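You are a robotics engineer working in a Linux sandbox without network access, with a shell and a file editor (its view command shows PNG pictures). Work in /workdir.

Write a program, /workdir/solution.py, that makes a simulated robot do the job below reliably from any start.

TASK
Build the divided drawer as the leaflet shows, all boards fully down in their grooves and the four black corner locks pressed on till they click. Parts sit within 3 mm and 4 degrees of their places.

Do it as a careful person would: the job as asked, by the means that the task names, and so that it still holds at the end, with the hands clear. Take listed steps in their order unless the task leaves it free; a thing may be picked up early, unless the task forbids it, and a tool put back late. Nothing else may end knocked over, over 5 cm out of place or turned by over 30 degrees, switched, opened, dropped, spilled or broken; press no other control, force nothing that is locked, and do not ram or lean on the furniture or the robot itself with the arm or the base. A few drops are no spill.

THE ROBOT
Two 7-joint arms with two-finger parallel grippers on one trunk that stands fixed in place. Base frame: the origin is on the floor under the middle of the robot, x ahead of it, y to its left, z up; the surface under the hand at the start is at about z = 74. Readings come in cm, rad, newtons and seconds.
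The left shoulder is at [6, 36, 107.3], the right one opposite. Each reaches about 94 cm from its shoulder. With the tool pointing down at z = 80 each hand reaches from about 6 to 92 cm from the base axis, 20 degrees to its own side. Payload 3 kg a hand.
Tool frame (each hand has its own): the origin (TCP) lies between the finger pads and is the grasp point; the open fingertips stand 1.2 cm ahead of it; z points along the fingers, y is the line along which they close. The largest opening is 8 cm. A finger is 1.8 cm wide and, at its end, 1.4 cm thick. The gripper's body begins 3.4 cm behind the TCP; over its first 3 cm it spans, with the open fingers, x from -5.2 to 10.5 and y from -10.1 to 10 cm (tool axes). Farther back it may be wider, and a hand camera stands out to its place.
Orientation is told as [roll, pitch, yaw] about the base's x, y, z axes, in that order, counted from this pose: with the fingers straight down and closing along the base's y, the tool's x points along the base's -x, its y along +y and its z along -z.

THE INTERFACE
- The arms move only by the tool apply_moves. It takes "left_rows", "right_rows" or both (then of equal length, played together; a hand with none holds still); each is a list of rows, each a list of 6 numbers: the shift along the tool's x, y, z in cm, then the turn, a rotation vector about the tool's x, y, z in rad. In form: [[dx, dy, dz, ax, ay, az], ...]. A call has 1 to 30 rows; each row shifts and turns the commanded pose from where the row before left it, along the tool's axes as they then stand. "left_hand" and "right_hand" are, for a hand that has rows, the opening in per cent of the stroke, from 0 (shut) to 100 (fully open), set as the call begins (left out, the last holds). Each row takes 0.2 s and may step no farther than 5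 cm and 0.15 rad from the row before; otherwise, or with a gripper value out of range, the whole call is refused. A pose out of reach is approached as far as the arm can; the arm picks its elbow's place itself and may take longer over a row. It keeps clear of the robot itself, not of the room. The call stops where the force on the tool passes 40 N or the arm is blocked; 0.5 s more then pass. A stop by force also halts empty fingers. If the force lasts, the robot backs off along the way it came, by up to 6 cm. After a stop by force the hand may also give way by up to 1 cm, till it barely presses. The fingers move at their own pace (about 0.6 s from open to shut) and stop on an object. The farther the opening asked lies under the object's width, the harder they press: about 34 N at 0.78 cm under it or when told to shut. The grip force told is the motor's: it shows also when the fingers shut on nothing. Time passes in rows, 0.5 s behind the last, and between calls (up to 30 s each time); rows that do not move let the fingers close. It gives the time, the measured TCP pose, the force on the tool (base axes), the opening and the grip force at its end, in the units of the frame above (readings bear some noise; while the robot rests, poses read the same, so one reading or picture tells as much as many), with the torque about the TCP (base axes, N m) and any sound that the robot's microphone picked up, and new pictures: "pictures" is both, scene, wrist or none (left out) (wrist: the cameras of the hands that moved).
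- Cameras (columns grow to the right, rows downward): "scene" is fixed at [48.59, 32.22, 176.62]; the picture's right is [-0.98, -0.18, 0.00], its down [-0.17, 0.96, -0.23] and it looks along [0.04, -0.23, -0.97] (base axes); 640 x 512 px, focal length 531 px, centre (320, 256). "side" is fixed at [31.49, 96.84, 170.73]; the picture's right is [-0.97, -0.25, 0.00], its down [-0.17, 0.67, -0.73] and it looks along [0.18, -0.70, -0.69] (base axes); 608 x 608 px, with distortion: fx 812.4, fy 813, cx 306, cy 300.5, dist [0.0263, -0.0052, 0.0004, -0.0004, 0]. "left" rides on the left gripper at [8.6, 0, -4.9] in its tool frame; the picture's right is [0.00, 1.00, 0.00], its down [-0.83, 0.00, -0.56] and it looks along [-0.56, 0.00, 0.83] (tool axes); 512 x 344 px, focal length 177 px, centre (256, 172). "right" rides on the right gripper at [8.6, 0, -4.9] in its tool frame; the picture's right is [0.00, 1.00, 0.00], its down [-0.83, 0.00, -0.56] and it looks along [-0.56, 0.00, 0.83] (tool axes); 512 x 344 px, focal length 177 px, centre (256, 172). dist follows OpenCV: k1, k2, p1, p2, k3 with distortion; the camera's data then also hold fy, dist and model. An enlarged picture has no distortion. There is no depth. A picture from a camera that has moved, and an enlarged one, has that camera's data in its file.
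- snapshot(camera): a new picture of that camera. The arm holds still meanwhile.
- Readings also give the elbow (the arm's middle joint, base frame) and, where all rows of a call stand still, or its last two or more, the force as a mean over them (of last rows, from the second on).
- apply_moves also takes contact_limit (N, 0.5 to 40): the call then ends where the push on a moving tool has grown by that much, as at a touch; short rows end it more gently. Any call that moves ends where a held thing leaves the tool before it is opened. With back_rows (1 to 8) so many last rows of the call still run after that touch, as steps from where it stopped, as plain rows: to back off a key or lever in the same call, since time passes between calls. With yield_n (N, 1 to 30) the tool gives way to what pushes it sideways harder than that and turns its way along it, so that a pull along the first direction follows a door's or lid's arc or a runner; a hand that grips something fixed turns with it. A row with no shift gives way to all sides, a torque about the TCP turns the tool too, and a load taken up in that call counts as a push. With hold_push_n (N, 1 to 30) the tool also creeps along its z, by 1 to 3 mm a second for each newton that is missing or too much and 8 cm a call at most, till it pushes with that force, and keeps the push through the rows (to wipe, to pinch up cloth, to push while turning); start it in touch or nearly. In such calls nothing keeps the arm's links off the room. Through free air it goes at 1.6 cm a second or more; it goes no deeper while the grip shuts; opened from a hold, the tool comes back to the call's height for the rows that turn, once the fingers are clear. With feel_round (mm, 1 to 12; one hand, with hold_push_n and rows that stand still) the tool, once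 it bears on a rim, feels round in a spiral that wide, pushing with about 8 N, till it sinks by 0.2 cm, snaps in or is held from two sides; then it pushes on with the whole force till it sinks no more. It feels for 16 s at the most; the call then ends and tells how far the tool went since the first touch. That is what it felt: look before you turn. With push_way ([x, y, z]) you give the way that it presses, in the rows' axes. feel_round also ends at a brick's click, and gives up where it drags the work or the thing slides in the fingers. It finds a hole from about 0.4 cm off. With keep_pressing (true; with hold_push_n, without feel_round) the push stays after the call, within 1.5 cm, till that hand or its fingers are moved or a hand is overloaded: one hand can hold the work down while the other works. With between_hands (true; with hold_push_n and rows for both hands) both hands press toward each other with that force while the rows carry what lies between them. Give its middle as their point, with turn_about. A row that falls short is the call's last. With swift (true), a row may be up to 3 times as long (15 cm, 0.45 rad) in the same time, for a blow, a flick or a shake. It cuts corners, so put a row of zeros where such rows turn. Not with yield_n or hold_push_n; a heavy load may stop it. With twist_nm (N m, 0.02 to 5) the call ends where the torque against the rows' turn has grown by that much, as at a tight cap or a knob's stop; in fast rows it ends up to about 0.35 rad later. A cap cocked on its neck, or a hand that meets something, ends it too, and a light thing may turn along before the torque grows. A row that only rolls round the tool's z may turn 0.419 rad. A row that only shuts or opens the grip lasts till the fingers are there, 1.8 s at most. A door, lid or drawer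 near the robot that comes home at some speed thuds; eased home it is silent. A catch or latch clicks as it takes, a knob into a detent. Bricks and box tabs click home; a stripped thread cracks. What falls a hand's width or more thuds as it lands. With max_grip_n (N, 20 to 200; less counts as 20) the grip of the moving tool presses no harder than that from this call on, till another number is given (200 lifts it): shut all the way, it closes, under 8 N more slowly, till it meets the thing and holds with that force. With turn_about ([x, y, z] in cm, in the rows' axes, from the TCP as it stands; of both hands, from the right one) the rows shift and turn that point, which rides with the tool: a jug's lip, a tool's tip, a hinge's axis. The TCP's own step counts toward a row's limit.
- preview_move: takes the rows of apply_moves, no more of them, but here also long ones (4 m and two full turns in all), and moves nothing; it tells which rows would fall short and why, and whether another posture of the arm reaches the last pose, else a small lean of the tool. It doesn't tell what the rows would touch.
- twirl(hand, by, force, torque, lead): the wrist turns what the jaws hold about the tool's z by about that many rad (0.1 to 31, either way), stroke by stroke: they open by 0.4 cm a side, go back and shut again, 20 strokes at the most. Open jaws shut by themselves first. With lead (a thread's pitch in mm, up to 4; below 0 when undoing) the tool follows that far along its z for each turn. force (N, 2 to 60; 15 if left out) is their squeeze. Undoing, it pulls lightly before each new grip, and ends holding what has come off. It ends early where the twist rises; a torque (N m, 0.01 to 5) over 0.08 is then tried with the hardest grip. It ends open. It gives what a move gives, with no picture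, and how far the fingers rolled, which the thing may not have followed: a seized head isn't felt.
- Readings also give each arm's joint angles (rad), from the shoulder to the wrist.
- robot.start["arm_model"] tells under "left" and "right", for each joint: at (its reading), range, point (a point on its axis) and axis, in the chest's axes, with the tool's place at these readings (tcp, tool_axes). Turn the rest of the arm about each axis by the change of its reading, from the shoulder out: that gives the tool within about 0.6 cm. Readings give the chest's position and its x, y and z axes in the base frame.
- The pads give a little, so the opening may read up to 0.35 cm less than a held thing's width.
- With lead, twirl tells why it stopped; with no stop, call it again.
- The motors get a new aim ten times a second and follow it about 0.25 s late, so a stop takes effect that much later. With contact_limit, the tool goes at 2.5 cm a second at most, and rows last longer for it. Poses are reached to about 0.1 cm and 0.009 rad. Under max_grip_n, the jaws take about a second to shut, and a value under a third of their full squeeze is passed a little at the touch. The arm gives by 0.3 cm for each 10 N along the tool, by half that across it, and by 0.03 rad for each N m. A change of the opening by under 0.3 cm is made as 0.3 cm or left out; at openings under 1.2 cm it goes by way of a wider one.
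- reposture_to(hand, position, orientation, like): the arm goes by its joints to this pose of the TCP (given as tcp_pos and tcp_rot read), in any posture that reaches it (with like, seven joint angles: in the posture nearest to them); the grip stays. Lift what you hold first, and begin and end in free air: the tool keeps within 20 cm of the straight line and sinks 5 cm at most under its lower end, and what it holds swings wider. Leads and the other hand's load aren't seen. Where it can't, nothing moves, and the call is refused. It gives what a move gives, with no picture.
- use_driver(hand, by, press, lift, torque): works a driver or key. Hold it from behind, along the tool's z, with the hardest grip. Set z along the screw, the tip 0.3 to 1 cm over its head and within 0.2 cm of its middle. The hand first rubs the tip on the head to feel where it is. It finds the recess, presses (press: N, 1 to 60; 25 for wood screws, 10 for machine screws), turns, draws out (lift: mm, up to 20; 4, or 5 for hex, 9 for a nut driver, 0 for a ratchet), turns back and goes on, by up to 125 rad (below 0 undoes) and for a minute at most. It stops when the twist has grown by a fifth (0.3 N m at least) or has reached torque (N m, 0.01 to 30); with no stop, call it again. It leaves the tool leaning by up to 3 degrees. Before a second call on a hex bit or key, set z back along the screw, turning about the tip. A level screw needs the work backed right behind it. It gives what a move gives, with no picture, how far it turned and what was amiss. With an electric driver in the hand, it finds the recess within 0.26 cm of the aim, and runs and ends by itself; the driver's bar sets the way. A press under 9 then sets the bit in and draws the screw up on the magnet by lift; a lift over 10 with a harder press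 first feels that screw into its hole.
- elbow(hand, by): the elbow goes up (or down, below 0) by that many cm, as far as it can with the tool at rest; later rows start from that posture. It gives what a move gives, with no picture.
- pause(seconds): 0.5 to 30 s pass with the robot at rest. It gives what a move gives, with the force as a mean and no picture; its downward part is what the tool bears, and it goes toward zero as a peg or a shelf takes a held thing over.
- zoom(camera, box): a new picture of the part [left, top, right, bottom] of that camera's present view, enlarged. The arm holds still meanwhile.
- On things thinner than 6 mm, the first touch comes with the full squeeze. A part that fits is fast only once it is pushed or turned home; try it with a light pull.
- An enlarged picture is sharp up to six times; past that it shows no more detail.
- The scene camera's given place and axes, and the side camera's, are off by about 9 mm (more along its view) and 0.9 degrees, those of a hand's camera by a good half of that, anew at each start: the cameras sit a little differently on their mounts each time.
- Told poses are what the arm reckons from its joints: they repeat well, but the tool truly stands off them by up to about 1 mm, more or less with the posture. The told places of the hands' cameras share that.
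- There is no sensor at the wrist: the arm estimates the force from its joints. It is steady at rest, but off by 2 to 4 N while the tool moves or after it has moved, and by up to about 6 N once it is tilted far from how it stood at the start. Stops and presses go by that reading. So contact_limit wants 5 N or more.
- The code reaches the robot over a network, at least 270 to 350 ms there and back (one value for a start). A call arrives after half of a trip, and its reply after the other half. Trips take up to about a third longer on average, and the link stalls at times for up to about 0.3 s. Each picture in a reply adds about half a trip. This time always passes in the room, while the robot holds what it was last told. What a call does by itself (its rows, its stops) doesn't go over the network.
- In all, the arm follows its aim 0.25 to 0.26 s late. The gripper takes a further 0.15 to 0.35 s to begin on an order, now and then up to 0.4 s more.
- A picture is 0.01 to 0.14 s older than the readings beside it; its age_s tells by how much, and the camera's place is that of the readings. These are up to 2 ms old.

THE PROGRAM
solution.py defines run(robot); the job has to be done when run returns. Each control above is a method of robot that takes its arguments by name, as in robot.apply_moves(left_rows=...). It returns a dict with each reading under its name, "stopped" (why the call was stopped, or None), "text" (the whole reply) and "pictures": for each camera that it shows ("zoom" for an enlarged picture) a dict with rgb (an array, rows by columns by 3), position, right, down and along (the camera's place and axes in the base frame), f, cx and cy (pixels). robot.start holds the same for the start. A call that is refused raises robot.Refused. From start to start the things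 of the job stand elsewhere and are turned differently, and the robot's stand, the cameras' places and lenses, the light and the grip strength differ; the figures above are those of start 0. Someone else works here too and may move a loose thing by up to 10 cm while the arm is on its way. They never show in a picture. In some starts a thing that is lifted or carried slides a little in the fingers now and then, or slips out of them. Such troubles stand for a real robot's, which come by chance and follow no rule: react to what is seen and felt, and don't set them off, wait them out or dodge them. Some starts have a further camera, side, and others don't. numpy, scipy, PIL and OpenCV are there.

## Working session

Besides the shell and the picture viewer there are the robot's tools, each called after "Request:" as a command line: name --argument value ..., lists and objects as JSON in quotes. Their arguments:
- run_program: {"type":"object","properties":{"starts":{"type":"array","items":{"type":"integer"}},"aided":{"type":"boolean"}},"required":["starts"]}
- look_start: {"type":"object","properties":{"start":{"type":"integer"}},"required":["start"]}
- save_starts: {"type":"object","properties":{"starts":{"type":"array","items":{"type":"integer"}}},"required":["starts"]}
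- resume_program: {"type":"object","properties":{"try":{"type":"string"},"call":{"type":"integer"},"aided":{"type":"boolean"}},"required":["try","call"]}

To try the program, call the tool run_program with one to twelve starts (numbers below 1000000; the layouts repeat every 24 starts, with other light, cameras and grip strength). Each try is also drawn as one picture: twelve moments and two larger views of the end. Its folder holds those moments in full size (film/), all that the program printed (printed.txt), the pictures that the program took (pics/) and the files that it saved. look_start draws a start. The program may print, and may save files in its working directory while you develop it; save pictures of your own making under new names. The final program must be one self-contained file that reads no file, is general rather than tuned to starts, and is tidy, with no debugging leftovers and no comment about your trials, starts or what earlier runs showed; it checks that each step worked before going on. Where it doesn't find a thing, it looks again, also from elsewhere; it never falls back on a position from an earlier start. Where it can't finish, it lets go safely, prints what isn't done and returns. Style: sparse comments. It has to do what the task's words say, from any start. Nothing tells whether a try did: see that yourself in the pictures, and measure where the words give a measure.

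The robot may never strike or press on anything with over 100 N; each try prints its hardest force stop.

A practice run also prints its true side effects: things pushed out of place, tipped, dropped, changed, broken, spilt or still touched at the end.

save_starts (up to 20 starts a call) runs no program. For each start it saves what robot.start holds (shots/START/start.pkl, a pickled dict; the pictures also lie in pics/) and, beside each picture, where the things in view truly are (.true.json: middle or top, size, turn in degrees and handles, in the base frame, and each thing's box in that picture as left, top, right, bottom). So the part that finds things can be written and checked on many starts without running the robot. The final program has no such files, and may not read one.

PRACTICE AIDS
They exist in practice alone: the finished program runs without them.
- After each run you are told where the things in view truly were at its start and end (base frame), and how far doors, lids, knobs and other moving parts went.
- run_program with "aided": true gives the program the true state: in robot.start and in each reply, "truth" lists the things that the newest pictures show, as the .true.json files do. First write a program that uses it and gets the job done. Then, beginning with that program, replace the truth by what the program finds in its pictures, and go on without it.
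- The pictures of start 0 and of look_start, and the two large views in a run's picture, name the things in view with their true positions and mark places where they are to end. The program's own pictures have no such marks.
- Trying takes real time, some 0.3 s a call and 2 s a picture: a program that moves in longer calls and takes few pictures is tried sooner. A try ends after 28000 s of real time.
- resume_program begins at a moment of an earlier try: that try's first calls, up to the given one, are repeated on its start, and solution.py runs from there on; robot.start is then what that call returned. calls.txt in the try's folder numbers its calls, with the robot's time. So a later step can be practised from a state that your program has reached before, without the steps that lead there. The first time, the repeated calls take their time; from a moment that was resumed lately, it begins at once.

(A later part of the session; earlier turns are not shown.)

```bash
cd /workdir; cat src/c_*.py
```

```text
# ---------------------------------------------------------------- fitting shapes to pictures

SLANTS = 12


class Lens:
    """How a camera truly sits against its told place, and how well shapes agree with its pictures then."""

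    def __init__(self, shift, angle):
        self.T = np.eye(4)
        self.home = np.eye(4)
        self.sigma = np.repeat([shift, angle], 3)
        self.quality = None


class Body:
    """A shape at a pose; sigma tells how far each of its six freedoms may lie from where it began."""

    def __init__(self, shape, T, sigma=None):
        self.shape, self.T, self.home = shape, T.copy(), T.copy()
        self.sigma = None if sigma is None else np.array(sigma, float)


class View:
    def __init__(self, picture, lens, blockers=(), camera=None):
        self.rgb = np.asarray(picture["rgb"])
        self.f, self.cx, self.cy = picture["f"], picture["cx"] - 0.5, picture["cy"] - 0.5
        if picture.get("dist") is not None:
            K = np.array([[self.f, 0, self.cx], [0, picture.get("fy", self.f), self.cy], [0, 0, 1]])
            plain = np.array([[self.f, 0, self.cx], [0, self.f, self.cy], [0, 0, 1]])
            self.rgb = cv2.undistort(self.rgb, K, np.array(picture["dist"], float), None, plain)
        self.height, self.width = self.rgb.shape[:2]
        self.tone = cv2.GaussianBlur(np.log(self.rgb.astype(np.float32) + 40), (0, 0), 0.7)
        axes = np.array([picture["right"], picture["down"], picture["along"]]).T
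        self.told = pose(Rotation.from_matrix(axes).as_matrix(), picture["position"])
        self.lens, self.blockers, self.camera = lens, list(blockers), camera
        self._distances = None

    @property
    def T(self):
        return self.told @ self.lens.T

    def project(self, points):
        q = apply(inv(self.T), points)
        depth = np.maximum(q[..., 2:], 1e-3)
        return q[..., :2] / depth * self.f + (self.cx, self.cy), q

    def shows(self, points, border=3):
        uv, q = self.project(points)
        return ((q[..., 2] > 1) & (uv[..., 0] > border) & (uv[..., 0] < self.width - 1 - border)
                & (uv[..., 1] > border) & (uv[..., 1] < self.height - 1 - border))

    def onto(self, uv, z):
        """Where the rays through these pixels meet the level z."""
        uv = np.asarray(uv, float)
        rays = np.concatenate([(uv - (self.cx, self.cy)) / self.f, np.ones(uv.shape[:-1] + (1,))], -1) @ self.T[:3, :3].T
        return self.T[:3, 3] + rays * ((z - self.T[2, 3]) / rays[..., 2:])

    def sample(self, uv, image=None):
        uv = np.asarray(uv, np.float32)
        flat = uv.reshape(-1, 2)
        grid = np.pad(flat, ((0, -len(flat) % 1024), (0, 0))).reshape(-1, 1024, 2)
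        out = cv2.remap(self.tone if image is None else image, grid, None, cv2.INTER_LINEAR, borderMode=cv2.BORDER_REPLICATE)
        return out.reshape(grid.shape[0] * 1024, -1)[:len(flat)].reshape(uv.shape[:-1] + (-1,))

    def bare(self, points, bodies):
        """Tells for each point whether its pixel is in the picture and clear of the bodies' outlines."""
        mask = np.ones((self.height, self.width), np.uint8)
        for body in [*bodies, *self.blockers]:
            for box in body.shape.boxes:
                uv, q = self.project(apply(body.T, list(itertools.product(*box.T))))
                if q[:, 2].min() > 0.3:
                    cv2.fillConvexPoly(mask, cv2.convexHull(np.int32(uv.round())), 0)
        return self.shows(points, 1) & (self.sample(self.project(points)[0], mask)[..., 0] > 0)

    def nearness(self, radius):
        """For each slant and pixel: how near an edge of that slant lies, less what clutter would give."""
        if self._distances is None:
            grey = self.tone.mean(2, keepdims=True)
            layers = np.concatenate([grey, 1.7 * (self.tone - grey)], 2)
            gx, gy = (cv2.Sobel(layers, cv2.CV_32F, k, 1 - k, scale=0.125) for k in (1, 0))
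            xx, xy, yy = (gx * gx).sum(2), (gx * gy).sum(2), (gy * gy).sum(2)
            strength = np.sqrt(np.hypot(xx - yy, 2 * xy))
            slant = np.arctan2(2 * xy, xx - yy) / 2
            pixels = np.stack(np.meshgrid(np.arange(self.width), np.arange(self.height)), -1)
            across = np.stack([np.cos(slant), np.sin(slant)], -1)
            ridge = strength > max(0.025, 3 * np.median(strength))
            for side in (-1, 1):
                ridge &= strength >= self.sample(pixels + side * across, strength)[..., 0]
            blanks = [~ridge | (abs(wrap(2 * slant - 2 * np.pi * k / SLANTS)) > 6.0 / SLANTS) for k in range(SLANTS)]
            self._distances = np.float16([cv2.distanceTransform(np.uint8(b), cv2.DIST_L2, 3).clip(0, 200) for b in blanks])
        near = np.maximum(0, 1 - (np.float32(self._distances) / radius) ** 2)
        near -= 0.7 * near.mean(0)
        near[:, (0, -1), :] = near[:, :, (0, -1)] = 0
        return near


def snapshot(robot, camera, lens, blockers=()):
    return View(robot.snapshot(camera=camera)["pictures"][camera], lens, blockers, camera)


def zoom(robot, view, points, most):
    """An enlarged picture of a present view that holds the points."""
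    size = np.array([view.width, view.height])
    uv = np.clip(view.project(np.reshape(points, (-1, 3)))[0], 0, size)
    extent = size * np.clip((np.ptp(uv, axis=0) / size).max(), 1 / most, 1)
    corner = np.clip((uv.min(0) + uv.max(0) - extent) / 2, 0, size - extent)
    reply = robot.zoom(camera=view.camera, box=[*corner.tolist(), *(corner + extent).tolist()])
    return View(reply["pictures"]["zoom"], view.lens, view.blockers)


def hidden(points, eye, bodies):
    covered = np.zeros(len(points), bool)
    for body in bodies:
        if not len(body.shape.boxes) or not len(points):
            continue
        back = inv(body.T)
        p = apply(back, points).astype(np.float32)
        ray = apply(back, eye).astype(np.float32) - p
        ray[abs(ray) < 1e-6] = 1e-6
        boxes = (body.shape.boxes + [[0.02], [-0.02]]).astype(np.float32)
        enter, leave = np.float32(0), np.float32(1)
        for k in range(3):
            a, b = ((boxes[None, :, side, k] - p[:, k, None]) / ray[:, k, None] for side in (0, 1))
            enter, leave = np.maximum(enter, np.minimum(a, b)), np.minimum(leave, np.maximum(a, b))
        covered |= (enter < leave).any(1)
    return covered


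class Marks:
    """The points on a body's edges that a view shows."""

    def __init__(self, view, body, others=(), spacing=5.0):
        self.view, self.body = view, body
        points, along, ids = body.shape.samples()
        world = apply(body.T, points)
        keep = np.flatnonzero(view.shows(world))
        if len(keep):
            uv = view.project(world[keep])[0]
            step = np.r_[0, np.minimum(np.linalg.norm(np.diff(uv, axis=0), axis=1), spacing)]
            cell = np.cumsum(step) // spacing + ids[keep] * 1e6
            first = np.flatnonzero(np.r_[True, np.diff(cell) != 0])
            keep = keep[(first + np.r_[first[1:], len(keep)] - 1) // 2]
            ahead = view.project(apply(body.T, points[keep] + along[keep] * 0.1))[0] - view.project(world[keep])[0]
            length = np.linalg.norm(np.diff(body.shape.edges, axis=1)[ids[keep], 0], axis=1)
            keep = keep[np.linalg.norm(ahead, axis=1) * length * 10 > 3.5]
            keep = keep[~hidden(world[keep], view.T[:3, 3], [body, *others, *view.blockers])]
        self.points, self.along, self.ids = points[keep], along[keep], ids[keep]

    def __len__(self):
        return len(self.points)

    def place(self, T=None):
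        """Pixels, normals in the picture and camera coordinates."""
        T = self.body.T if T is None else T
        uv, q = self.view.project(apply(T, self.points))
        d = self.view.project(apply(T, self.points + self.along * 0.02))[0] - uv
        d /= np.linalg.norm(d, axis=1, keepdims=True) + 1e-9
        return uv, np.c_[-d[:, 1], d[:, 0]], q

    def profiles(self, reach):
        """Edge strength across each mark, in steps of half a pixel out to reach pixels."""
        uv, normal, _ = self.place()
        offsets = np.arange(-2 * reach - 2, 2 * reach + 3) / 2
        tangent = np.c_[normal[:, 1], -normal[:, 0]]
        line = uv[:, None] + normal[:, None] * offsets[:, None]
        strip = sum(self.view.sample(line + k * tangent[:, None]) for k in (-1.4, 0, 1.4)) / 3
        slope = (strip[:, 3:-1] - strip[:, 1:-3]) + (strip[:, 4:] - strip[:, :-4]) / 2
        grey = slope.mean(2, keepdims=True)
        return np.sqrt(grey[..., 0] ** 2 + 3 * ((slope - grey) ** 2).sum(2)) / 2

    def match(self, reach):
        """Finds the likeliest edge near each mark."""
        uv, self.normal, _ = self.place()
        self.reach, width = reach, int(np.ceil(reach)) + 1
        strength = self.profiles(width)
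        offsets = np.arange(-2 * width + 1, 2 * width) / 2
        before, here, after = strength[:, :-2], strength[:, 1:-1], strength[:, 2:]
        peak = (here >= before) & (here > after) & (here > 0.012) & (abs(offsets) <= reach)
        merit = peak * here / (here + 0.05) * np.exp(-0.5 * (offsets / (0.6 * reach)) ** 2)
        rows, best = np.arange(len(uv)), merit.argmax(1)
        a, b, c = before[rows, best], here[rows, best], after[rows, best]
        offset = offsets[best] + 0.25 * (a - c) / np.minimum(a - 2 * b + c, -1e-9)
        found = merit[rows, best] > 0
        self.weight = found * b / (b + 0.03)
        self.found = uv + self.normal * np.where(found, offset, 0)[:, None]

    def residuals(self):
        uv, _, q = self.place()
        pull = self.view.f / q[:, 2:] * np.c_[self.normal, -(self.normal * q[:, :2]).sum(1) / q[:, 2]]
        own = pull @ (self.view.T[:3, :3].T @ self.body.T[:3, :3])
        return (((uv - self.found) * self.normal).sum(1),
                np.c_[own, np.cross(self.points, own)], -np.c_[pull, np.cross(q, pull)])

    def support(self, within=1.0):
        """How well each mark lies on an edge, from 0 to 1."""
        self.match(3.0)
        return self.weight * np.exp(-0.5 * (self.residuals()[0] / within) ** 2)


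def mark(views, bodies, others=()):
    marks = [Marks(v, b, [o for o in [*bodies, *others] if o is not b]) for v in views for b in bodies]
    return [m for m in marks if len(m)]


def settle(marks, free):
    """Moves the free bodies and lenses so that the marks fall on the edges matched to them."""
    slot = {id(thing): slice(6 * i, 6 * i + 6) for i, thing in enumerate(free)}
    for _ in range(3):
        H, g = np.zeros((6 * len(free),) * 2), np.zeros(6 * len(free))
        for thing in free:
            s = slot[id(thing)]
            H[s, s] += np.diag(thing.sigma ** -2.0)
            g[s] += untwist(inv(thing.home) @ thing.T) / thing.sigma ** 2
        for m in marks:
            r, by_body, by_lens = m.residuals()
            J = np.zeros((len(r), len(g)))
            for thing, part in ((m.body, by_body), (m.view.lens, by_lens)):
                if id(thing) in slot:
                    J[:, slot[id(thing)]] = part
            w = m.weight / (1 + (r / (0.35 * m.reach)) ** 2) ** 2 / (0.3 + 0.05 * np.bincount(m.ids)[m.ids])
            H += J.T @ (J * w[:, None])
            g += J.T @ (w * r)
        step = -np.linalg.solve(H, g)
        for thing in free:
            thing.T = thing.T @ twist(step[slot[id(thing)]])
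    spread = np.sqrt(np.diag(np.linalg.inv(H)))
    for thing in free:
        thing.spread = spread[slot[id(thing)]]


def fit(views, bodies, others=(), lenses=(), reach=(0.3, 0.2, 0.12, 0.06)):
    """Draws bodies and lenses onto the edges within each reach in turn. Returns how well they then agree."""
    marks = []
    for stage, width in enumerate(reach):
        if stage % 2 == 0:
            marks = mark(views, bodies, others)
        if not marks:
            return 0.0
        for m in marks:
            m.match(float(np.clip(width * m.view.f / np.median(m.place()[2][:, 2]), 1.5, 40)))
        settle(marks, [b for b in bodies if b.sigma is not None] + list(lenses))
    return agreement(marks)


def agreement(marks):
    if not marks:
        return 0.0
    support = np.concatenate([m.support(max(0.8, m.view.f / 600)) for m in marks])
    return float(support.sum() / (len(support) + 10))


def span(half, step):
    return np.arange(-round(half / step), round(half / step) + 1) * step


def search(views, shape, frames, grid, grain, count=1):
    """The likeliest poses of a shape among the frames, each shifted over a grid (x, y, z) in the middle one's axes."""
    points, along, _ = shape.samples()
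    level = np.flatnonzero(abs(along[:, 2]) < 0.95)
    level = level[np.linspace(0, len(level) - 1, min(len(level), int(200 / grain ** 0.7))).astype(int)]
    middle = frames[len(frames) // 2]
    shifts = np.array(list(itertools.product(*grid))) @ middle[:3, :3].T
    score = np.zeros((len(frames), len(shifts)), np.float32)
    for view in views:
        back = inv(view.T)
        moves = (shifts @ back[:3, :3].T).astype(np.float32)
        field = view.nearness(max(1.5, 1.3 * grain * view.f / np.linalg.norm(view.T[:3, 3] - middle[:3, 3])))
        for k, T in enumerate(frames):
            seen = back @ T
            p, d = apply(seen, points[level]).astype(np.float32), (along[level] @ seen[:3, :3].T).astype(np.float32)
            depth = np.maximum(p[:, 2] + moves[:, 2:], 0.1)
            x, y = (p[:, 0] + moves[:, :1]) / depth, (p[:, 1] + moves[:, 1:2]) / depth
            slant = np.arctan2(x * d[:, 2] - d[:, 0], d[:, 1] - y * d[:, 2])
            bins = np.rint(slant * (SLANTS / np.pi)).astype(np.int32) % SLANTS
            u = np.clip(x * view.f + (view.cx + 0.5), 0, view.width - 1).astype(np.int32)
            v = np.clip(y * view.f + (view.cy + 0.5), 0, view.height - 1).astype(np.int32)
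            score[k] += field[bins, v, u].mean(1)
    cube = score.reshape([len(frames)] + [len(g) for g in grid])
    peaks = np.argwhere((cube >= ndimage.maximum_filter(cube, 5)).reshape(score.shape))
    peaks = peaks[np.argsort(-score[tuple(peaks.T)])[:count]]
    return [shifted(frames[k], shifts[i]) for k, i in peaks]


def turned(T, half, step):
    return [T @ planar(0, 0, 0, a) for a in span(half, step)]


def home_in(views, shape, T, others=(), within=1.5, depth=0.0):
    """Fits a shape that stands on the table near T. Returns how well it agrees, and its pose."""
    T = search(views, shape, turned(T, 0.07, 0.0175), (span(within, 0.3), span(within, 0.3), span(depth, 0.6)), 0.3)[0]
    body = Body(shape, T, [1, 1, 0.1 + depth, 0.003 + 0.01 * depth, 0.003 + 0.01 * depth, 0.05])
    return fit(views, [body], others, reach=(0.4, 0.3, 0.15, 0.08)), body.T


def locate(views, shape, T, within, angle, others=(), depth=0.0, count=4):
    """Looks for a shape on the table round T. Returns (agreement, pose) pairs, the best first."""
    grain = 0.8 if max(within) < 20 else 1.2
    rough = search(views, shape, turned(T, angle, grain / 12), (span(within[0], grain), span(within[1], grain), [0]), grain, 12 * count)
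    rough = itertools.islice((guess for guess in rough if not overlaps(shape, guess, others)), count)
    return sorted((home_in(views, shape, guess, others, depth=depth) for guess in rough), key=lambda found: -found[0])


def overlaps(shape, T, bodies):
    """Tells whether a shape would stand in good part where one of the bodies stands."""
    for body in bodies:
        low, high = body.shape.boxes[:, 0, :2].min(0), body.shape.boxes[:, 1, :2].max(0)
        p = apply(inv(body.T) @ T, shape.samples()[0][::20])[:, :2]
        if abs(body.T[2, 3] - TABLE) < 1 and ((p > low) & (p < high)).all(1).mean() > 0.25:
            return True
    return False


def calibrate(views, body, lens):
    """Finds how a camera sits, and the body's place with it if that is free, from views of the body."""
    marks = []
    for view in views:
        m = Marks(view, Body(body.shape, home_in([view], body.shape, body.T, within=3.0, depth=1.8)[1]))
        if len(m):
            m.match(2.0)
            m.body, m.reach = body, 100
            marks.append(m)
    settle(marks, [lens] + [body] * (body.sigma is not None))
    return fit(views, [body], lenses=[lens], reach=(0.5, 0.4, 0.3, 0.2, 0.12, 0.06))


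def clearance(points, bodies):
    """The least distance from the points to the bodies; below zero inside one."""
    least = 5.0
    for body in bodies:
        low, high = body.shape.boxes[:, 0], body.shape.boxes[:, 1]
        p = apply(inv(body.T), points)
        p = p[((p > low.min(0) - least) & (p < high.max(0) + least)).all(1)][:, None]
        if len(p):
            out = np.maximum(low - p, p - high)
            least = min(least, (np.linalg.norm(np.maximum(out, 0), axis=2) + np.minimum(out.max(2), 0)).min())
    return least
```

```bash
cd /workdir; cat src/d_*.py src/e_*.py
```

```text
# ---------------------------------------------------------------- the arms

class Lost(Trouble):
    """What the hand held has left it."""


class Arm:
    STROKE = 8.0
    STRETCH, WRIST_BACK, WRIST_OFFSET = 71.9, 20.7, 8.8
    ROLL_RANGE = np.radians(164)

    def __init__(self, robot, side):
        self.robot, self.side = robot, side
        self.sign = 1 if side == "left" else -1
        self.shoulder = np.array(robot.start["chest position"]) + (6, 36 * self.sign, 0)
        self.gate = tool_pose((36, 45 * self.sign, TABLE + 38), 0.4 * self.sign)
        self.rest = tool_pose((12, 69 * self.sign, TABLE + 38), 1.2 * self.sign)
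        self.lens, self.parked = Lens(0.6, 0.015), False
        self.load, self.sounds = None, ""
        self.read(robot.start)
        self.eye = View(robot.start["pictures"][side], self.lens)
        self.eye.told = inv(self.T) @ self.eye.told

    def read(self, reply):
        rot = Rotation.from_euler("xyz", reply[self.side + "_tcp_rot"]).as_matrix() @ np.diag([-1.0, 1.0, -1.0])
        self.T = pose(rot, reply[self.side + "_tcp_pos"])
        self.gap = reply[self.side + "_finger_gap"]
        self.force = np.array(reply.get(self.side + "_mean force") or reply[self.side + "_wrist_force"])
        self.sounds += " ".join(line for line in reply.get("text", "").splitlines() if line.startswith("heard"))

    def roll(self, T):
        """The middle of the wrist's range of yaw at this place, and the tool's yaw from it."""
        out = T[:3, 3] - self.WRIST_BACK * T[:3, 2] - self.shoulder
        middle = np.arctan2(out[1], out[0]) - self.sign * np.pi / 4
        return middle, wrap(np.arctan2(-T[0, 1], T[1, 1]) - middle)

    def slack(self, T):
        """How many cm the arm has to spare at this pose; the wrist's roll counts a cm for five degrees."""
        out = T[:3, 3] - self.WRIST_BACK * T[:3, 2] - self.shoulder
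        along = out @ T[:3, 2]
        stretch = np.hypot(along, np.sqrt(max(out @ out - along ** 2, 0)) - self.WRIST_OFFSET)
        return min(self.STRETCH - stretch, stretch - 20, np.degrees(self.ROLL_RANGE - abs(self.roll(T)[1])) / 5)

    def strain(self, *poses):
        least = min(self.slack(T) for T in poses)
        return np.inf if least < 0.25 else 6 * max(0, 1 - least / 5) ** 2

    def between(self, a, b, share):
        yaw_a, yaw_b = sum(self.roll(a)), sum(self.roll(b))
        lean_a, lean_b = turn([0, 0, -yaw_a]) @ a[:3, :3], turn([0, 0, -yaw_b]) @ b[:3, :3]
        lean = lean_a @ turn(share * untwist(pose(lean_a.T @ lean_b))[3:])
        return pose(turn([0, 0, yaw_a + share * (yaw_b - yaw_a)]) @ lean, a[:3, 3] + share * (b[:3, 3] - a[:3, 3]))

    def steps(self, poses, step=4.0):
        path = [poses[0]]
        for a, b in zip(poses, poses[1:]):
            angle = 8 * np.linalg.norm(untwist(inv(a) @ self.between(a, b, 1 / 8))[3:])
            count = int(np.ceil(max(np.linalg.norm(b[:3, 3] - a[:3, 3]) / step, angle / min(0.13, step / 25), 1) - 1e-6))
            path += [self.between(a, b, (k + 1) / count) for k in range(count)]
        return path

    def rows(self, poses, step):
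        path = self.steps([self.T, *poses], step)
        return [untwist(inv(a) @ b).tolist() for a, b in zip(path, path[1:])]

    def move(self, *poses, opening=None, step=4.0, guard=None):
        """Goes through the poses. Returns why it was stopped, if it was."""
        rows = self.rows(poses, step) + [[0.0] * 6] * (2 if poses else 1)
        options = {} if guard is None else {"contact_limit": guard}
        if opening is not None:
            options[self.side + "_hand"] = float(np.clip(100 * opening / self.STROKE, 0, 100))
        for first in range(0, len(rows), 30):
            reply = self.robot.apply_moves(**{self.side + "_rows": rows[first:first + 30]}, **options)
            self.read(reply)
            if self.load is not None and self.gap < self.load.kind.thickness - 0.45 - 0.15 * (self.load.kind is LOCK):
                self.load = None
                raise Lost("it slipped out of the fingers")
            if reply["stopped"]:
                return reply["stopped"]
        return None

    def lower(self, by, step, guard=None):
        return self.move(raised(self.T, -by), step=step, guard=guard)

    def release(self, opening):
        self.load = None
        for _ in range(3):
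            if not self.move(opening=opening) and self.gap > opening - 0.3:
                return
            self.lower(-0.2, 0.2)

    def align(self, goal, held, length, tolerance):
        """Brings a thing that rides with the tool to its place in spite of sticky joints, within (along, across)."""
        ends = [(length / 2, 0, 0), (-length / 2, 0, 0)]
        for attempt in range(10):
            miss = abs(apply(inv(goal @ held) @ self.T @ held, ends) - ends).max(0)
            error = (miss / (*tolerance, 0.25)).max()
            if error < 1 + max(0, attempt - 3) / 6:
                break
            self.move(self.between(self.T, goal, 1.0 if miss.max() > 0.3 else 0.7), step=1.5)
        return error

    def sees(self, T, points):
        """The share of the points that the camera would show, clear of the fingers, with the tool at T."""
        local = apply(inv(T), points)
        return (self.eye.shows(local, 8) & (self.eye.project(local)[0][:, 1] < 0.72 * self.eye.height)).mean()

    def skin(self, opening=None):
        parts = [PALM.skin(), fingers(self.gap if opening is None else opening).skin()]
        return np.concatenate(parts + ([apply(self.load.T, self.load.kind.shape.skin())] if self.load else []))

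    def held(self):
        return [Body(self.load.kind.shape, self.T @ self.load.T)] if self.load else []

    def look(self):
        own = fingers(self.gap, 0.12) + Shape(boxes=[[(-3.0, -10, -9), (3.0, 10, -3.6)]])
        return snapshot(self.robot, self.side, self.lens, [Body(own, self.T)])

    def look_closely(self, points, most):
        view = self.look()
        points = points[view.shows(points, -20)]
        return [view, zoom(self.robot, view, points, most)] if len(points) else [view]


class Load:
    """A part in a hand: its kind, its pose in the tool frame, and the tool's pose where it was taken."""

    def __init__(self, kind, T, origin):
        self.kind, self.T, self.origin = kind, T, origin


# ---------------------------------------------------------------- the work place

class Stand:
    """The drawer or a holder, with the parts in it as (kind, pose in its frame)."""

    def __init__(self, name, bare, parts=()):
        self.name, self.bare, self.parts = name, bare, list(parts)
        self.T = self.home = self.sigma = None
        self.shape = self.without(None)

    def without(self, part):
        return sum((p[0].shape.at(p[1]) for p in self.parts if p is not part), self.bare)

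    def add(self, kind, T):
        self.parts.append((kind, T))
        self.shape = self.without(None)

    def remove(self, part):
        self.parts = [p for p in self.parts if p is not part]
        self.shape = self.without(None)

    def level(self):
        return levelled(self.T, self.T[2, 3])


def corners(body):
    boxes = body.shape.boxes
    return apply(body.T, list(itertools.product(*zip(boxes[:, 0].min(0), boxes[:, 1].max(0)))))


def apart(a, b, points):
    return np.linalg.norm(apply(a, points) - apply(b, points), axis=-1).max()


class Bench:
    CRUISE = TABLE + STUD_TOP + 1.6

    def __init__(self, robot):
        self.robot = robot
        self.arms = [Arm(robot, "left"), Arm(robot, "right")]
        self.lens = Lens(1.0, 0.02)
        self.drawer = Stand("drawer", BASE)
        self.holders = [Stand("holder", holder_shape(*h), [(kind, planar(0, y, SHELF)) for kind, y in h[0]]) for h in HOLDERS]
        self.leaflets, self.locks = [], []
        self.table_colour = None

    def stands(self, but=None):
        return [s for s in [self.drawer, *self.holders] if s.T is not None and s is not but]

    def things(self, but=None):
        return self.stands(but) + self.leaflets + [lock for lock in self.locks if lock is not but]

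    # moving about

    def route(self, arm, start, goal, skin):
        """A way over the parts and round the leaflets, with the room that it leaves."""
        a, b = (raised(T, max(0, self.CRUISE - apply(T, skin)[:, 2].min())) for T in (start, goal))
        middle = arm.between(a, b, 0.5)
        inward = (arm.shoulder - middle[:3, 3]) * (1, 1, 0)

        def room(poses):
            return min(min(arm.slack(T), clearance(apply(T, skin), self.leaflets)) for T in poses)

        wanted, best = min(2.0, room([a, b]) - 0.2), None
        for pull, rise in ((0, 0), (6, 0), (12, 0), (18, 0), (12, 12)):
            back = pull * inward / np.linalg.norm(inward) + rise * UP
            way = [a, *(shifted(arm.between(a, b, share), back) for share in (0.2, 0.8) if pull), b]
            left = room(arm.steps(way, 3.0))
            if best is None or left > best[0]:
                best = left, way + [goal]
            if left >= wanted:
                break
        return best

    def travel(self, arm, goal, opening=None):
        self.use(arm)
        for _ in range(3):
            way = self.route(arm, arm.T, goal, arm.skin())[1]
            stopped = arm.move(*way, opening=opening, step=3.0 if arm.load else 4.0)
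            if apart(arm.T, goal, np.eye(3) * 10) < 0.8:
                return
            if stopped:
                arm.lower(-3, 1.0)
        raise Trouble(f"the {arm.side} hand doesn't get to its place")

    def park(self, arm):
        if not arm.parked:
            way = self.route(arm, arm.T, arm.gate, arm.skin())[1]
            arm.move(raised(way[0], 3), *way[1:], arm.rest)
            arm.parked = True

    def use(self, arm):
        """Gives this arm the room to work in."""
        for other in self.arms:
            if other is not arm:
                self.park(other)
        if arm.parked:
            arm.parked = False
            arm.move(arm.gate)

    def vantages(self, arm, points, heights, tilts):
        """Tool poses from which the camera shows the points, as (cost, pose), the best first."""
        centre, found = np.mean(points, axis=0), []
        inward = (arm.shoulder - centre) * (1, 1, 0)
        for yaw, tilt, height, pull in itertools.product(np.arange(18) * np.pi / 9, tilts, heights, range(0, 41, 5)):
            eye = tool_pose((0, 0, 0), yaw, tilt) @ arm.eye.T
            ray = eye[:3, :3] @ (0, -0.3, 1)
            T = tool_pose(centre + ray * height / ray[2] - eye[:3, 3] + pull * inward / np.linalg.norm(inward), yaw, tilt)
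            cost = arm.strain(T) + 0.06 * pull + 8 * (1 - arm.sees(T, points))
            if cost < 9:
                found.append((cost, T))
        return sorted(found, key=lambda f: f[0])

    def first_free(self, arm, choices):
        skin = arm.skin()
        for _, T in choices:
            points = apply(T, skin)
            if points[:, 2].min() > self.CRUISE and clearance(points, self.leaflets) > 2.5:
                return T
        return None

    def overlook(self, arm, points, height=40):
        """A picture of the points from well above, or None if this hand can't get one."""
        here = sum(arm.roll(arm.T))
        choices = [(cost + 0.2 * abs(sum(arm.roll(T)) - here), T) for cost, T in self.vantages(arm, points, [height], (0.1, 0.45))]
        T = self.first_free(arm, sorted(choices, key=lambda f: f[0]))
        if T is None:
            return None
        self.travel(arm, T)
        return arm.look()

    def nearest_arms(self, point):
        return sorted(self.arms, key=lambda arm: np.linalg.norm(arm.shoulder - point))

    def clear_scene(self):
        for arm in self.arms:
            self.park(arm)
        return snapshot(self.robot, "scene", self.lens)

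    # finding the parts

    def ready(self, arm):
        """Learns how a hand's camera sits, by looking at the drawer from several sides."""
        self.use(arm)
        if arm.lens.quality:
            return []
        for _ in range(2):
            views, points = [], corners(self.drawer)
            for k, quarter in enumerate((0, 1, -1, -2) if arm.sign < 0 else (-1, -2, 0, 1)):
                choices = self.vantages(arm, points, ((30,), (22,))[k % 2], ((0.0, 0.2), (0.35,))[k // 2])
                T = self.first_free(arm, [(cost + 0.3 * abs(arm.roll(T)[1] - (quarter + 0.5) * 1.4), T) for cost, T in choices
                                          if abs(arm.roll(T)[1] - (quarter + 0.5) * 1.4) < 0.6])
                if T is not None:
                    self.travel(arm, T)
                    views.append(arm.look())
            if len(views) < 2:
                raise Trouble(f"the {arm.side} hand can't look at the drawer")
            guesses = [self.drawer.T]
            if not self.drawer.parts:
                guesses.append(self.drawer.T @ planar(2.4, 0, 0, np.pi))
            results = []
            for guess in guesses:
                arm.lens.T, body = np.eye(4), Body(self.drawer.shape, guess, [3, 3, 0.1, 0.002, 0.002, 0.1])
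                results.append((calibrate(views, body, arm.lens), arm.lens.T, body.T))
            quality, arm.lens.T, T = max(results, key=lambda r: r[0])
            singly = [home_in([view], self.drawer.shape, T)[0] for view in views]
            if quality > 0.4 and quality > 0.9 * np.mean(singly):
                arm.lens.quality, self.drawer.T = quality, T
                return views
            arm.lens.T = np.eye(4)
            self.find(self.drawer)
        raise Trouble(f"the {arm.side} camera doesn't show the drawer clearly")

    def wide_views(self):
        """Pictures of the whole table, first by the fixed camera, then by the hands."""
        yield self.clear_scene()
        for arm in self.arms:
            for x, y in ((58, 10), (55, 45)):
                view = self.overlook(arm, np.array([[x, arm.sign * y, TABLE]]), 48)
                if view is not None:
                    yield view

    def find(self, stand, views=()):
        """Looks for a stand all over the table."""
        others, best = self.stands(stand), (0.45, None)
        for seen in itertools.chain([views] if views else [], ([view] for view in self.wide_views())):
            rough = not all(view.lens.quality for view in seen)
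            for view in seen[:3]:
                found = locate([view], stand.shape, planar(62, 0, TABLE), (38, 78), np.pi, others, 3.0 * rough, 6)
                if not rough:
                    found = [home_in(seen, stand.shape, T @ planar(0, 0, 0, a), others) for _, T in found[:2] for a in (0, np.pi)]
                best = max([best, *found], key=lambda f: f[0])
                if best[1] is not None and best[0] > 0.88 * np.mean([v.lens.quality or 0.5 for v in seen]):
                    stand.T = levelled(best[1], TABLE)
                    return
        if best[1] is None:
            raise Trouble(f"the {stand.name} isn't to be seen")
        stand.T = levelled(best[1], TABLE)

    def find_leaflets(self, views):
        for score, T in locate(views[:3], LEAFLET, planar(75, 0, TABLE), (50, 100), np.pi, self.stands(), 0.0, 10):
            body = Body(LEAFLET, T)
            sheet = apply(T, [(-9.6 + 0.578 * z, y, z + 0.7) for z in range(2, 25, 3) for y in range(-19, 20, 3)])
            colours = np.concatenate([v.sample(v.project(sheet[v.shows(sheet)])[0], v.rgb) / self.table(v)
                                      for v in views if v.shows(sheet).any()] or [np.zeros((1, 3))])
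            white = (colours.min(1) > 1.1).mean()
            if score > 0.3 and white > 0.4 and not overlaps(LEAFLET, T, self.things()):
                self.leaflets.append(body)

    def table(self, view):
        """The table's colour in a picture, taken round the drawer."""
        spots = apply(self.drawer.T, [(x, y, 0) for x in (-20, -18, -16, 15.5, 17) for y in range(-36, 30, 3)])
        spots = spots[view.shows(spots)]
        spots = spots[~hidden(spots, view.T[:3, 3], self.things() + view.blockers)]
        if len(spots) > 10:
            self.table_colour = np.median(view.sample(view.project(spots)[0], view.rgb), axis=0) + 1.0
        return np.full(3, 140.0) if self.table_colour is None else self.table_colour

    def survey(self):
        for arm in self.arms:
            arm.move(shifted(arm.T, (-8, 0, max(0, TABLE + 38 - arm.T[2, 3]))))
        scene = self.clear_scene()
        self.find(self.drawer, [scene])
        self.find_leaflets([scene])
        views = self.ready(self.nearest_arms(self.drawer.T[:3, 3])[0])
        self.drawer.home = self.drawer.level()
        quality = calibrate([scene], Body(BASE, self.drawer.T), self.lens)
        if quality > 0.35:
            self.lens.quality = quality
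            views.insert(0, scene)
        for holder in self.holders:
            self.find(holder, views)
        fit([scene], [Body(s.shape, s.T) for s in self.stands()], lenses=[self.lens], reach=(0.6, 0.4, 0.3, 0.2))
        self.leaflets = []
        self.find_leaflets(views)

    def track(self, arm, stand, views):
        """Updates a stand's place from a hand's pictures, or looks for it anew. Tells whether it was about where known."""
        others, known = self.stands(stand) + arm.held(), stand.T
        score, T = home_in(views, stand.shape, known, others, within=0.6)
        if score < 0.9 * arm.lens.quality:
            for _, guess in locate(views[:1], stand.shape, known, (11, 11), 0.5, others, count=3)[:2]:
                other = home_in(views, stand.shape, guess, others, within=0.6)
                if other[0] > score + 0.04:
                    score, T = other
        if score > 0.6 * arm.lens.quality and apart(T, known, [(10, 0, 0), (-10, 0, 0)]) < 1.0:
            stand.T = T
            return True
        view = self.overlook(arm, corners(stand), 34)
        found = locate([view], stand.shape, known, (14, 14), 0.8, self.stands(stand) + arm.held()) if view else []
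        if found and found[0][0] > 0.8 * arm.lens.quality:
            stand.T = found[0][1]
        else:
            self.find(stand)
        if apart(stand.T, known, (0, 0, 0)) > 1.5:
            stand.home = stand.level()
        return False
```

```bash
cd /workdir; cat src/f_*.py
```

```text
# ---------------------------------------------------------------- boards

GRIP_DEPTH, FINGER_ROOM = 0.6, 1.3
HOVER = STUD_TOP + 0.5


def board_ends(kind):
    return [(kind.length / 2, 0, 0), (-kind.length / 2, 0, 0)]


def board_holds(kind):
    """The tool's poses in a board's frame, as (cost, pose). Offsets count from the board's middle toward the camera."""
    return [(1.2 * rank + 2 * abs(tilt - 0.33), planar(0, 0, 0, end) @ tool_pose((-offset, 0, kind.height - GRIP_DEPTH), 0, tilt))
            for end in (0, np.pi) for rank, offset in enumerate(kind.holds) for tilt in (0.33, 0.45, 0.15, -0.2)]


class Carry:
    """A way to bring a board from a stand to a pose."""

    def __init__(self, arm, stand, board, hold, goal, cost):
        self.arm, self.stand, self.board, self.hold, self.goal = arm, stand, board, hold, goal
        self.pick, self.put = stand.T @ board[1] @ hold, goal @ hold
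        self.cost = (cost + arm.strain(self.pick, raised(self.pick, 8)) + arm.strain(self.put, raised(self.put, 8))
                     + 0.5 * arm.parked + (not arm.lens.quality) + 0.01 * apart(self.pick, self.put, (0, 0, 0))
                     + 0.1 * abs(sum(arm.roll(self.pick)) - sum(arm.roll(self.put))))

    def is_clear(self, bench):
        kind = self.board[0]
        hand = fingers(kind.thickness + FINGER_ROOM).skin()
        rest = bench.things(self.stand) + [Body(self.stand.without(self.board), self.stand.T)]
        return (all(clearance(apply(T, PALM.skin()), bench.things()) > 0.3 for T in (self.pick, self.put))
                and clearance(apply(self.pick, hand), rest) > 0.1
                and bench.route(self.arm, self.pick, self.put, np.r_[PALM.skin(), apply(inv(self.hold), kind.shape.skin())])[0] > 0.1)


def easiest_carry(bench, sources, goals):
    """The best way for one of the (stand, board) pairs to one of the goals, or None."""
    carries = [Carry(arm, stand, board, hold, goal, cost) for arm in bench.arms for stand, board in sources
               for goal in goals for cost, hold in board_holds(board[0])]
    carries = sorted((c for c in carries if np.isfinite(c.cost)), key=lambda c: c.cost)
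    return next((c for c in carries if c.is_clear(bench)), None)


def grip_board(bench, carry):
    """Shuts the fingers on a board, if it stands where known. Returns its pose in the tool frame, or None."""
    arm, stand, (kind, slot) = carry.arm, carry.stand, carry.board
    opening = kind.thickness + FINGER_ROOM
    bench.ready(arm)
    bench.travel(arm, raised(stand.T @ slot @ carry.hold, 7), opening)
    views = [arm.look()]
    if not bench.track(arm, stand, views):
        return None
    body = Body(kind.shape, stand.level() @ slot, [0.3, 0.1, 0.05, 0.001, 0.001, 0.005])
    fit(views, [body], [Body(stand.without(carry.board), stand.T)])
    pick = body.T @ carry.hold
    arm.move(raised(pick, 3.0), step=2.0)
    arm.align(raised(pick, 3.0), np.eye(4), 16, (0.15, 0.1))
    if not arm.lower(arm.T[2, 3] - pick[2, 3], 0.5, guard=9):
        arm.move(opening=0)
        if abs(arm.gap - kind.thickness + 0.05) < 0.25:
            held = apply(inv(arm.T), body.T[:3, 3])
            return pose(inv(carry.hold)[:3, :3], held * (1, 0, 1))
        arm.release(opening)
    arm.lower(-6, 2.0)
    return None


def slide_drawer(bench, pull):
    """Slides the drawer by its front till it stands that far forward of its first place."""
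    drawer, front = bench.drawer, bench.drawer.parts[0]
    for _ in range(5):
        shift = planar(-pull - apply(inv(drawer.home), drawer.T[:3, 3])[0], 0)
        carry = easiest_carry(bench, [(drawer, front)], [drawer.T @ shift @ front[1]])
        if carry is None:
            break
        if grip_board(bench, carry) is not None:
            arm, before = carry.arm, carry.arm.T
            arm.move(shifted(before, drawer.level()[:3, :3] @ shift[:3, 3]), step=0.4, guard=25)
            arm.release(FRONT.thickness + FINGER_ROOM)
            drawer.T = shifted(drawer.T, (arm.T - before)[:3, 3] * (1, 1, 0))
            arm.lower(-7, 1.5)
            bench.track(arm, drawer, [arm.look()])
            return
    raise Trouble("the drawer can't be slid along")


def with_room(bench, plan, easy):
    """Plans a step; if it costs more than easy, tries whether it goes better with the drawer slid a little."""
    drawer, best = bench.drawer, plan()
    if best is not None and best.cost < easy or not drawer.parts:
        return best
    here, least, chosen = drawer.T, np.inf if best is None else best.cost - 2, None
    for pull in (0.0, 2.0, 3.0, 4.0, -2.0, -4.0):
        shift = -pull - apply(inv(drawer.home), here[:3, 3])[0]
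        drawer.T = here @ planar(shift, 0)
        if abs(shift) > 1 and clearance(apply(drawer.T, drawer.shape.skin()), bench.things(drawer)) > 0.1:
            trial = plan()
            if trial is not None and trial.cost + 0.2 * abs(pull) < least:
                least, chosen = trial.cost + 0.2 * abs(pull), pull
    drawer.T = here
    if chosen is None:
        return best
    slide_drawer(bench, chosen)
    return plan()


def gauge_board(arm, views):
    """Measures how a board sits in the fingers. Returns how it has moved in them, in its own frame."""
    load = arm.load
    grip = planar(*apply(inv(load.T), (0, 0, 0.3)))
    edges, known = load.kind.shape.edges.copy(), arm.T @ load.T @ grip
    way = abs(np.diff(edges, axis=1)[:, 0])
    eye = apply(inv(arm.T @ load.T), views[0].T[:3, 3])[1]
    if abs(eye) > load.kind.thickness / 2:  # a face shows, so its foot makes the outline
        edges[(way[:, 0] > 1) & (edges[:, 0, 1] * eye > 0), :, 2] = 0.15
    shape = Shape(edges, load.kind.shape.boxes).at(inv(grip))
    sides, ends = (Shape(shape.edges[keep], shape.boxes) for keep in (way[:, 0] > 1, (way[:, 0] < 1) & (way[:, 1] > 0.1)))

    def merit(T):
        on_ends = [m.support(max(0.8, m.view.f / 600)) for m in mark(views, [Body(ends, T)])]
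        on_ends = np.concatenate(on_ends + [np.zeros(0)])
        return agreement(mark(views, [Body(sides, T)])) + 0.5 * (on_ends - 0.4).sum() / (len(on_ends) + 4)

    steady = Body(shape, known, [0.15, 0.1, 0.05, 0.003, 0.004, 0.005])
    fit(views, [steady], reach=(0.2, 0.15, 0.1, 0.06, 0.05, 0.04))
    found = [(merit(steady.T) + 0.04, steady.T)]
    for pitch, drop in ((0, 0), (0.15, 0), (-0.15, 0), (0, 0.8)):
        line = Body(sides, known @ twist([0, 0, -drop, 0, pitch, 0]), [0.001, 0.1, 0.3, 0.003, 0.2, 0.005])
        fit(views, [line], reach=(0.25, 0.2, 0.12, 0.08, 0.05, 0.04))
        for guess in [line.T] + search(views, ends, [line.T], (span(2.5, 0.05), [0], [0]), 0.08, 2):
            body = Body(shape, guess, [0.3, 0.1, 0.1, 0.003, 0.05, 0.005])
            fit(views, [body], reach=(0.1, 0.06, 0.05, 0.04))
            found.append((merit(body.T) - 0.03 * np.linalg.norm(body.T[:3, 3] - known[:3, 3]), body.T))
    before, load.T = load.T, inv(arm.T) @ max(found, key=lambda f: f[0])[1] @ inv(grip)
    return inv(before) @ load.T


def close_views(arm):
    kind = arm.load.kind
    top = apply(arm.load.T, [(x, 0, kind.height) for x in span(kind.length / 2 + 1.2, 0.4)])
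    return arm.look_closely(apply(arm.T, top[top[:, 0] > 1.5]), 2.5)


def way_in(kind, low):
    """A board's poses, from over the rim to well inside its grooves, against its seat but with heights over the table."""
    if kind is FRONT:  # the dovetails guide it from outside only
        return [planar(0, 0.13, HOVER), planar(0, 0.13, RIM - 1.1)], planar(0, 0.04)
    corner = planar(low * kind.length / 2, 0)
    slanted = corner @ twist([0, 0, 0, 0, low * 0.05, 0]) @ inv(corner)
    # The low end enters first and goes to the back of its groove, which leaves all the play to the other end.
    way = [planar(-0.15 * low, 0, z) @ slanted for z in (HOVER, RIM - 0.7, RIM - 0.7)] + [planar(0.12 * low, 0, RIM - 0.7) @ slanted] * 2
    return way + [planar(0.12 * low, 0, RIM - 0.8), planar(0, 0, RIM - 1.2)], np.eye(4)


def insert_board(bench, arm, seat):
    """Lowers the held board into its grooves and lets it go."""
    drawer, kind = bench.drawer, arm.load.kind
    ends, bias, caught = board_ends(kind), 0.0, 0
    for _ in range(10):
        bench.travel(arm, drawer.T @ levelled(seat, HOVER) @ inv(arm.load.T))
        views = close_views(arm)
        gauge_board(arm, views)
        if not bench.track(arm, drawer, views):
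            continue
        place, hold = drawer.level() @ levelled(seat, 0) @ planar(bias, 0), inv(arm.load.T)
        if apart(arm.T @ arm.load.T, raised(place, HOVER), ends) > 1.0:
            continue
        low = caught or max((-1, 1), key=lambda end: arm.slack(place @ way_in(kind, end)[0][0] @ hold))
        way, inside = way_in(kind, low)
        arm.align(place @ way[0] @ hold, arm.load.T, kind.length, (0.04 if kind is FRONT else 0.06, 0.08))
        stopped = arm.move(*(place @ T @ hold for T in way[1:]), step=0.3, guard=7)
        slip = gauge_board(arm, close_views(arm))[2, 0]
        if not stopped and abs(slip) < 0.035:
            arm.move(*(raised(place @ inside @ hold, z) for z in (RIM - 2.1, seat[2, 3] - 0.6)), step=0.4, guard=9)
            if apply(arm.T @ arm.load.T, ends)[:, 2].max() - place[2, 3] < RIM - 2:
                arm.lower(-0.1, 0.2)
                arm.release(kind.thickness + FINGER_ROOM)
                return
        elif abs(slip) > 0.02 and kind is not FRONT:
            caught = np.sign(slip)
            bias = np.clip(bias - 0.1 * caught, -0.3, 0.3)
        arm.lower(apply(arm.T @ arm.load.T, ends)[:, 2].min() - place[2, 3] - HOVER - 0.5, 1.0)
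    raise Trouble(f"the {kind.name} doesn't go into its grooves")


def inspect_board(bench, arm, kind, seat):
    """Looks from the side at a board that was let go in its grooves. Returns its pose in the drawer."""
    drawer, above = bench.drawer, raised(arm.T, 7)
    choices = [(arm.strain(above @ planar(0, y)) - 0.2 * abs(y), above @ planar(0, y)) for y in (-11, 11, -7, 7)]
    aside = bench.first_free(arm, sorted((c for c in choices if np.isfinite(c[0])), key=lambda c: c[0]))
    arm.move(above, above if aside is None else aside, step=2.0)
    views = [arm.look()]
    drawer.T = home_in(views, drawer.shape, drawer.T, [Body(kind.shape, drawer.T @ seat)], within=0.3)[1]
    frames = [drawer.T @ raised(seat, 2.8) @ twist([0, 0, 0, 0, a, 0]) for a in span(0.3, 0.02)]
    found = []
    for guess in [drawer.T @ seat] + search(views, kind.shape, frames, (span(0.45, 0.15), [0], span(2.7, 0.15)), 0.15, 3):
        body = Body(kind.shape, guess, [0.1, 0.04, 0.2, 0.005, 0.015, 0.003])
        score = fit(views, [body], [drawer], reach=(0.2, 0.15, 0.1, 0.06))
        down = apply(inv(drawer.T @ seat) @ body.T, board_ends(kind))[:, 2].max() < 0.35
        found.append((score + 0.12 * down, seat if down else inv(drawer.T) @ body.T))
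    score, T = max(found, key=lambda f: f[0])
    if score < 0.45 * arm.lens.quality:
        raise Lost(f"the {kind.name} isn't in its grooves")
    return T


def build(bench, kind, seat):
    drawer = bench.drawer
    sources = [(holder, board) for holder in bench.holders for board in holder.parts if board[0] is kind]
    seats = [seat, seat @ planar(0, 0, 0, np.pi)][:1 + kind.reversible]
    for _ in range(8):
        carry = with_room(bench, lambda: easiest_carry(bench, sources, [drawer.T @ T for T in seats]), 6)
        if carry is None:
            raise Trouble(f"no hand can bring the {kind.name} to its place")
        arm, place = carry.arm, min(seats, key=lambda T: apart(drawer.T @ T, carry.goal, (10, 0, 0)))
        held = grip_board(bench, carry)
        if held is None:
            continue
        arm.load = Load(kind, held, arm.T)
        carry.stand.remove(carry.board)
        arm.lower(-2.5 if carry.stand is not drawer else -6.0, 0.8)
        insert_board(bench, arm, place)
        drawer.add(kind, inspect_board(bench, arm, kind, place))
        if drawer.parts[-1][1] is place:
            return
        sources = [(drawer, drawer.parts[-1])]
    raise Trouble(f"the {kind.name} doesn't get fully down")
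```

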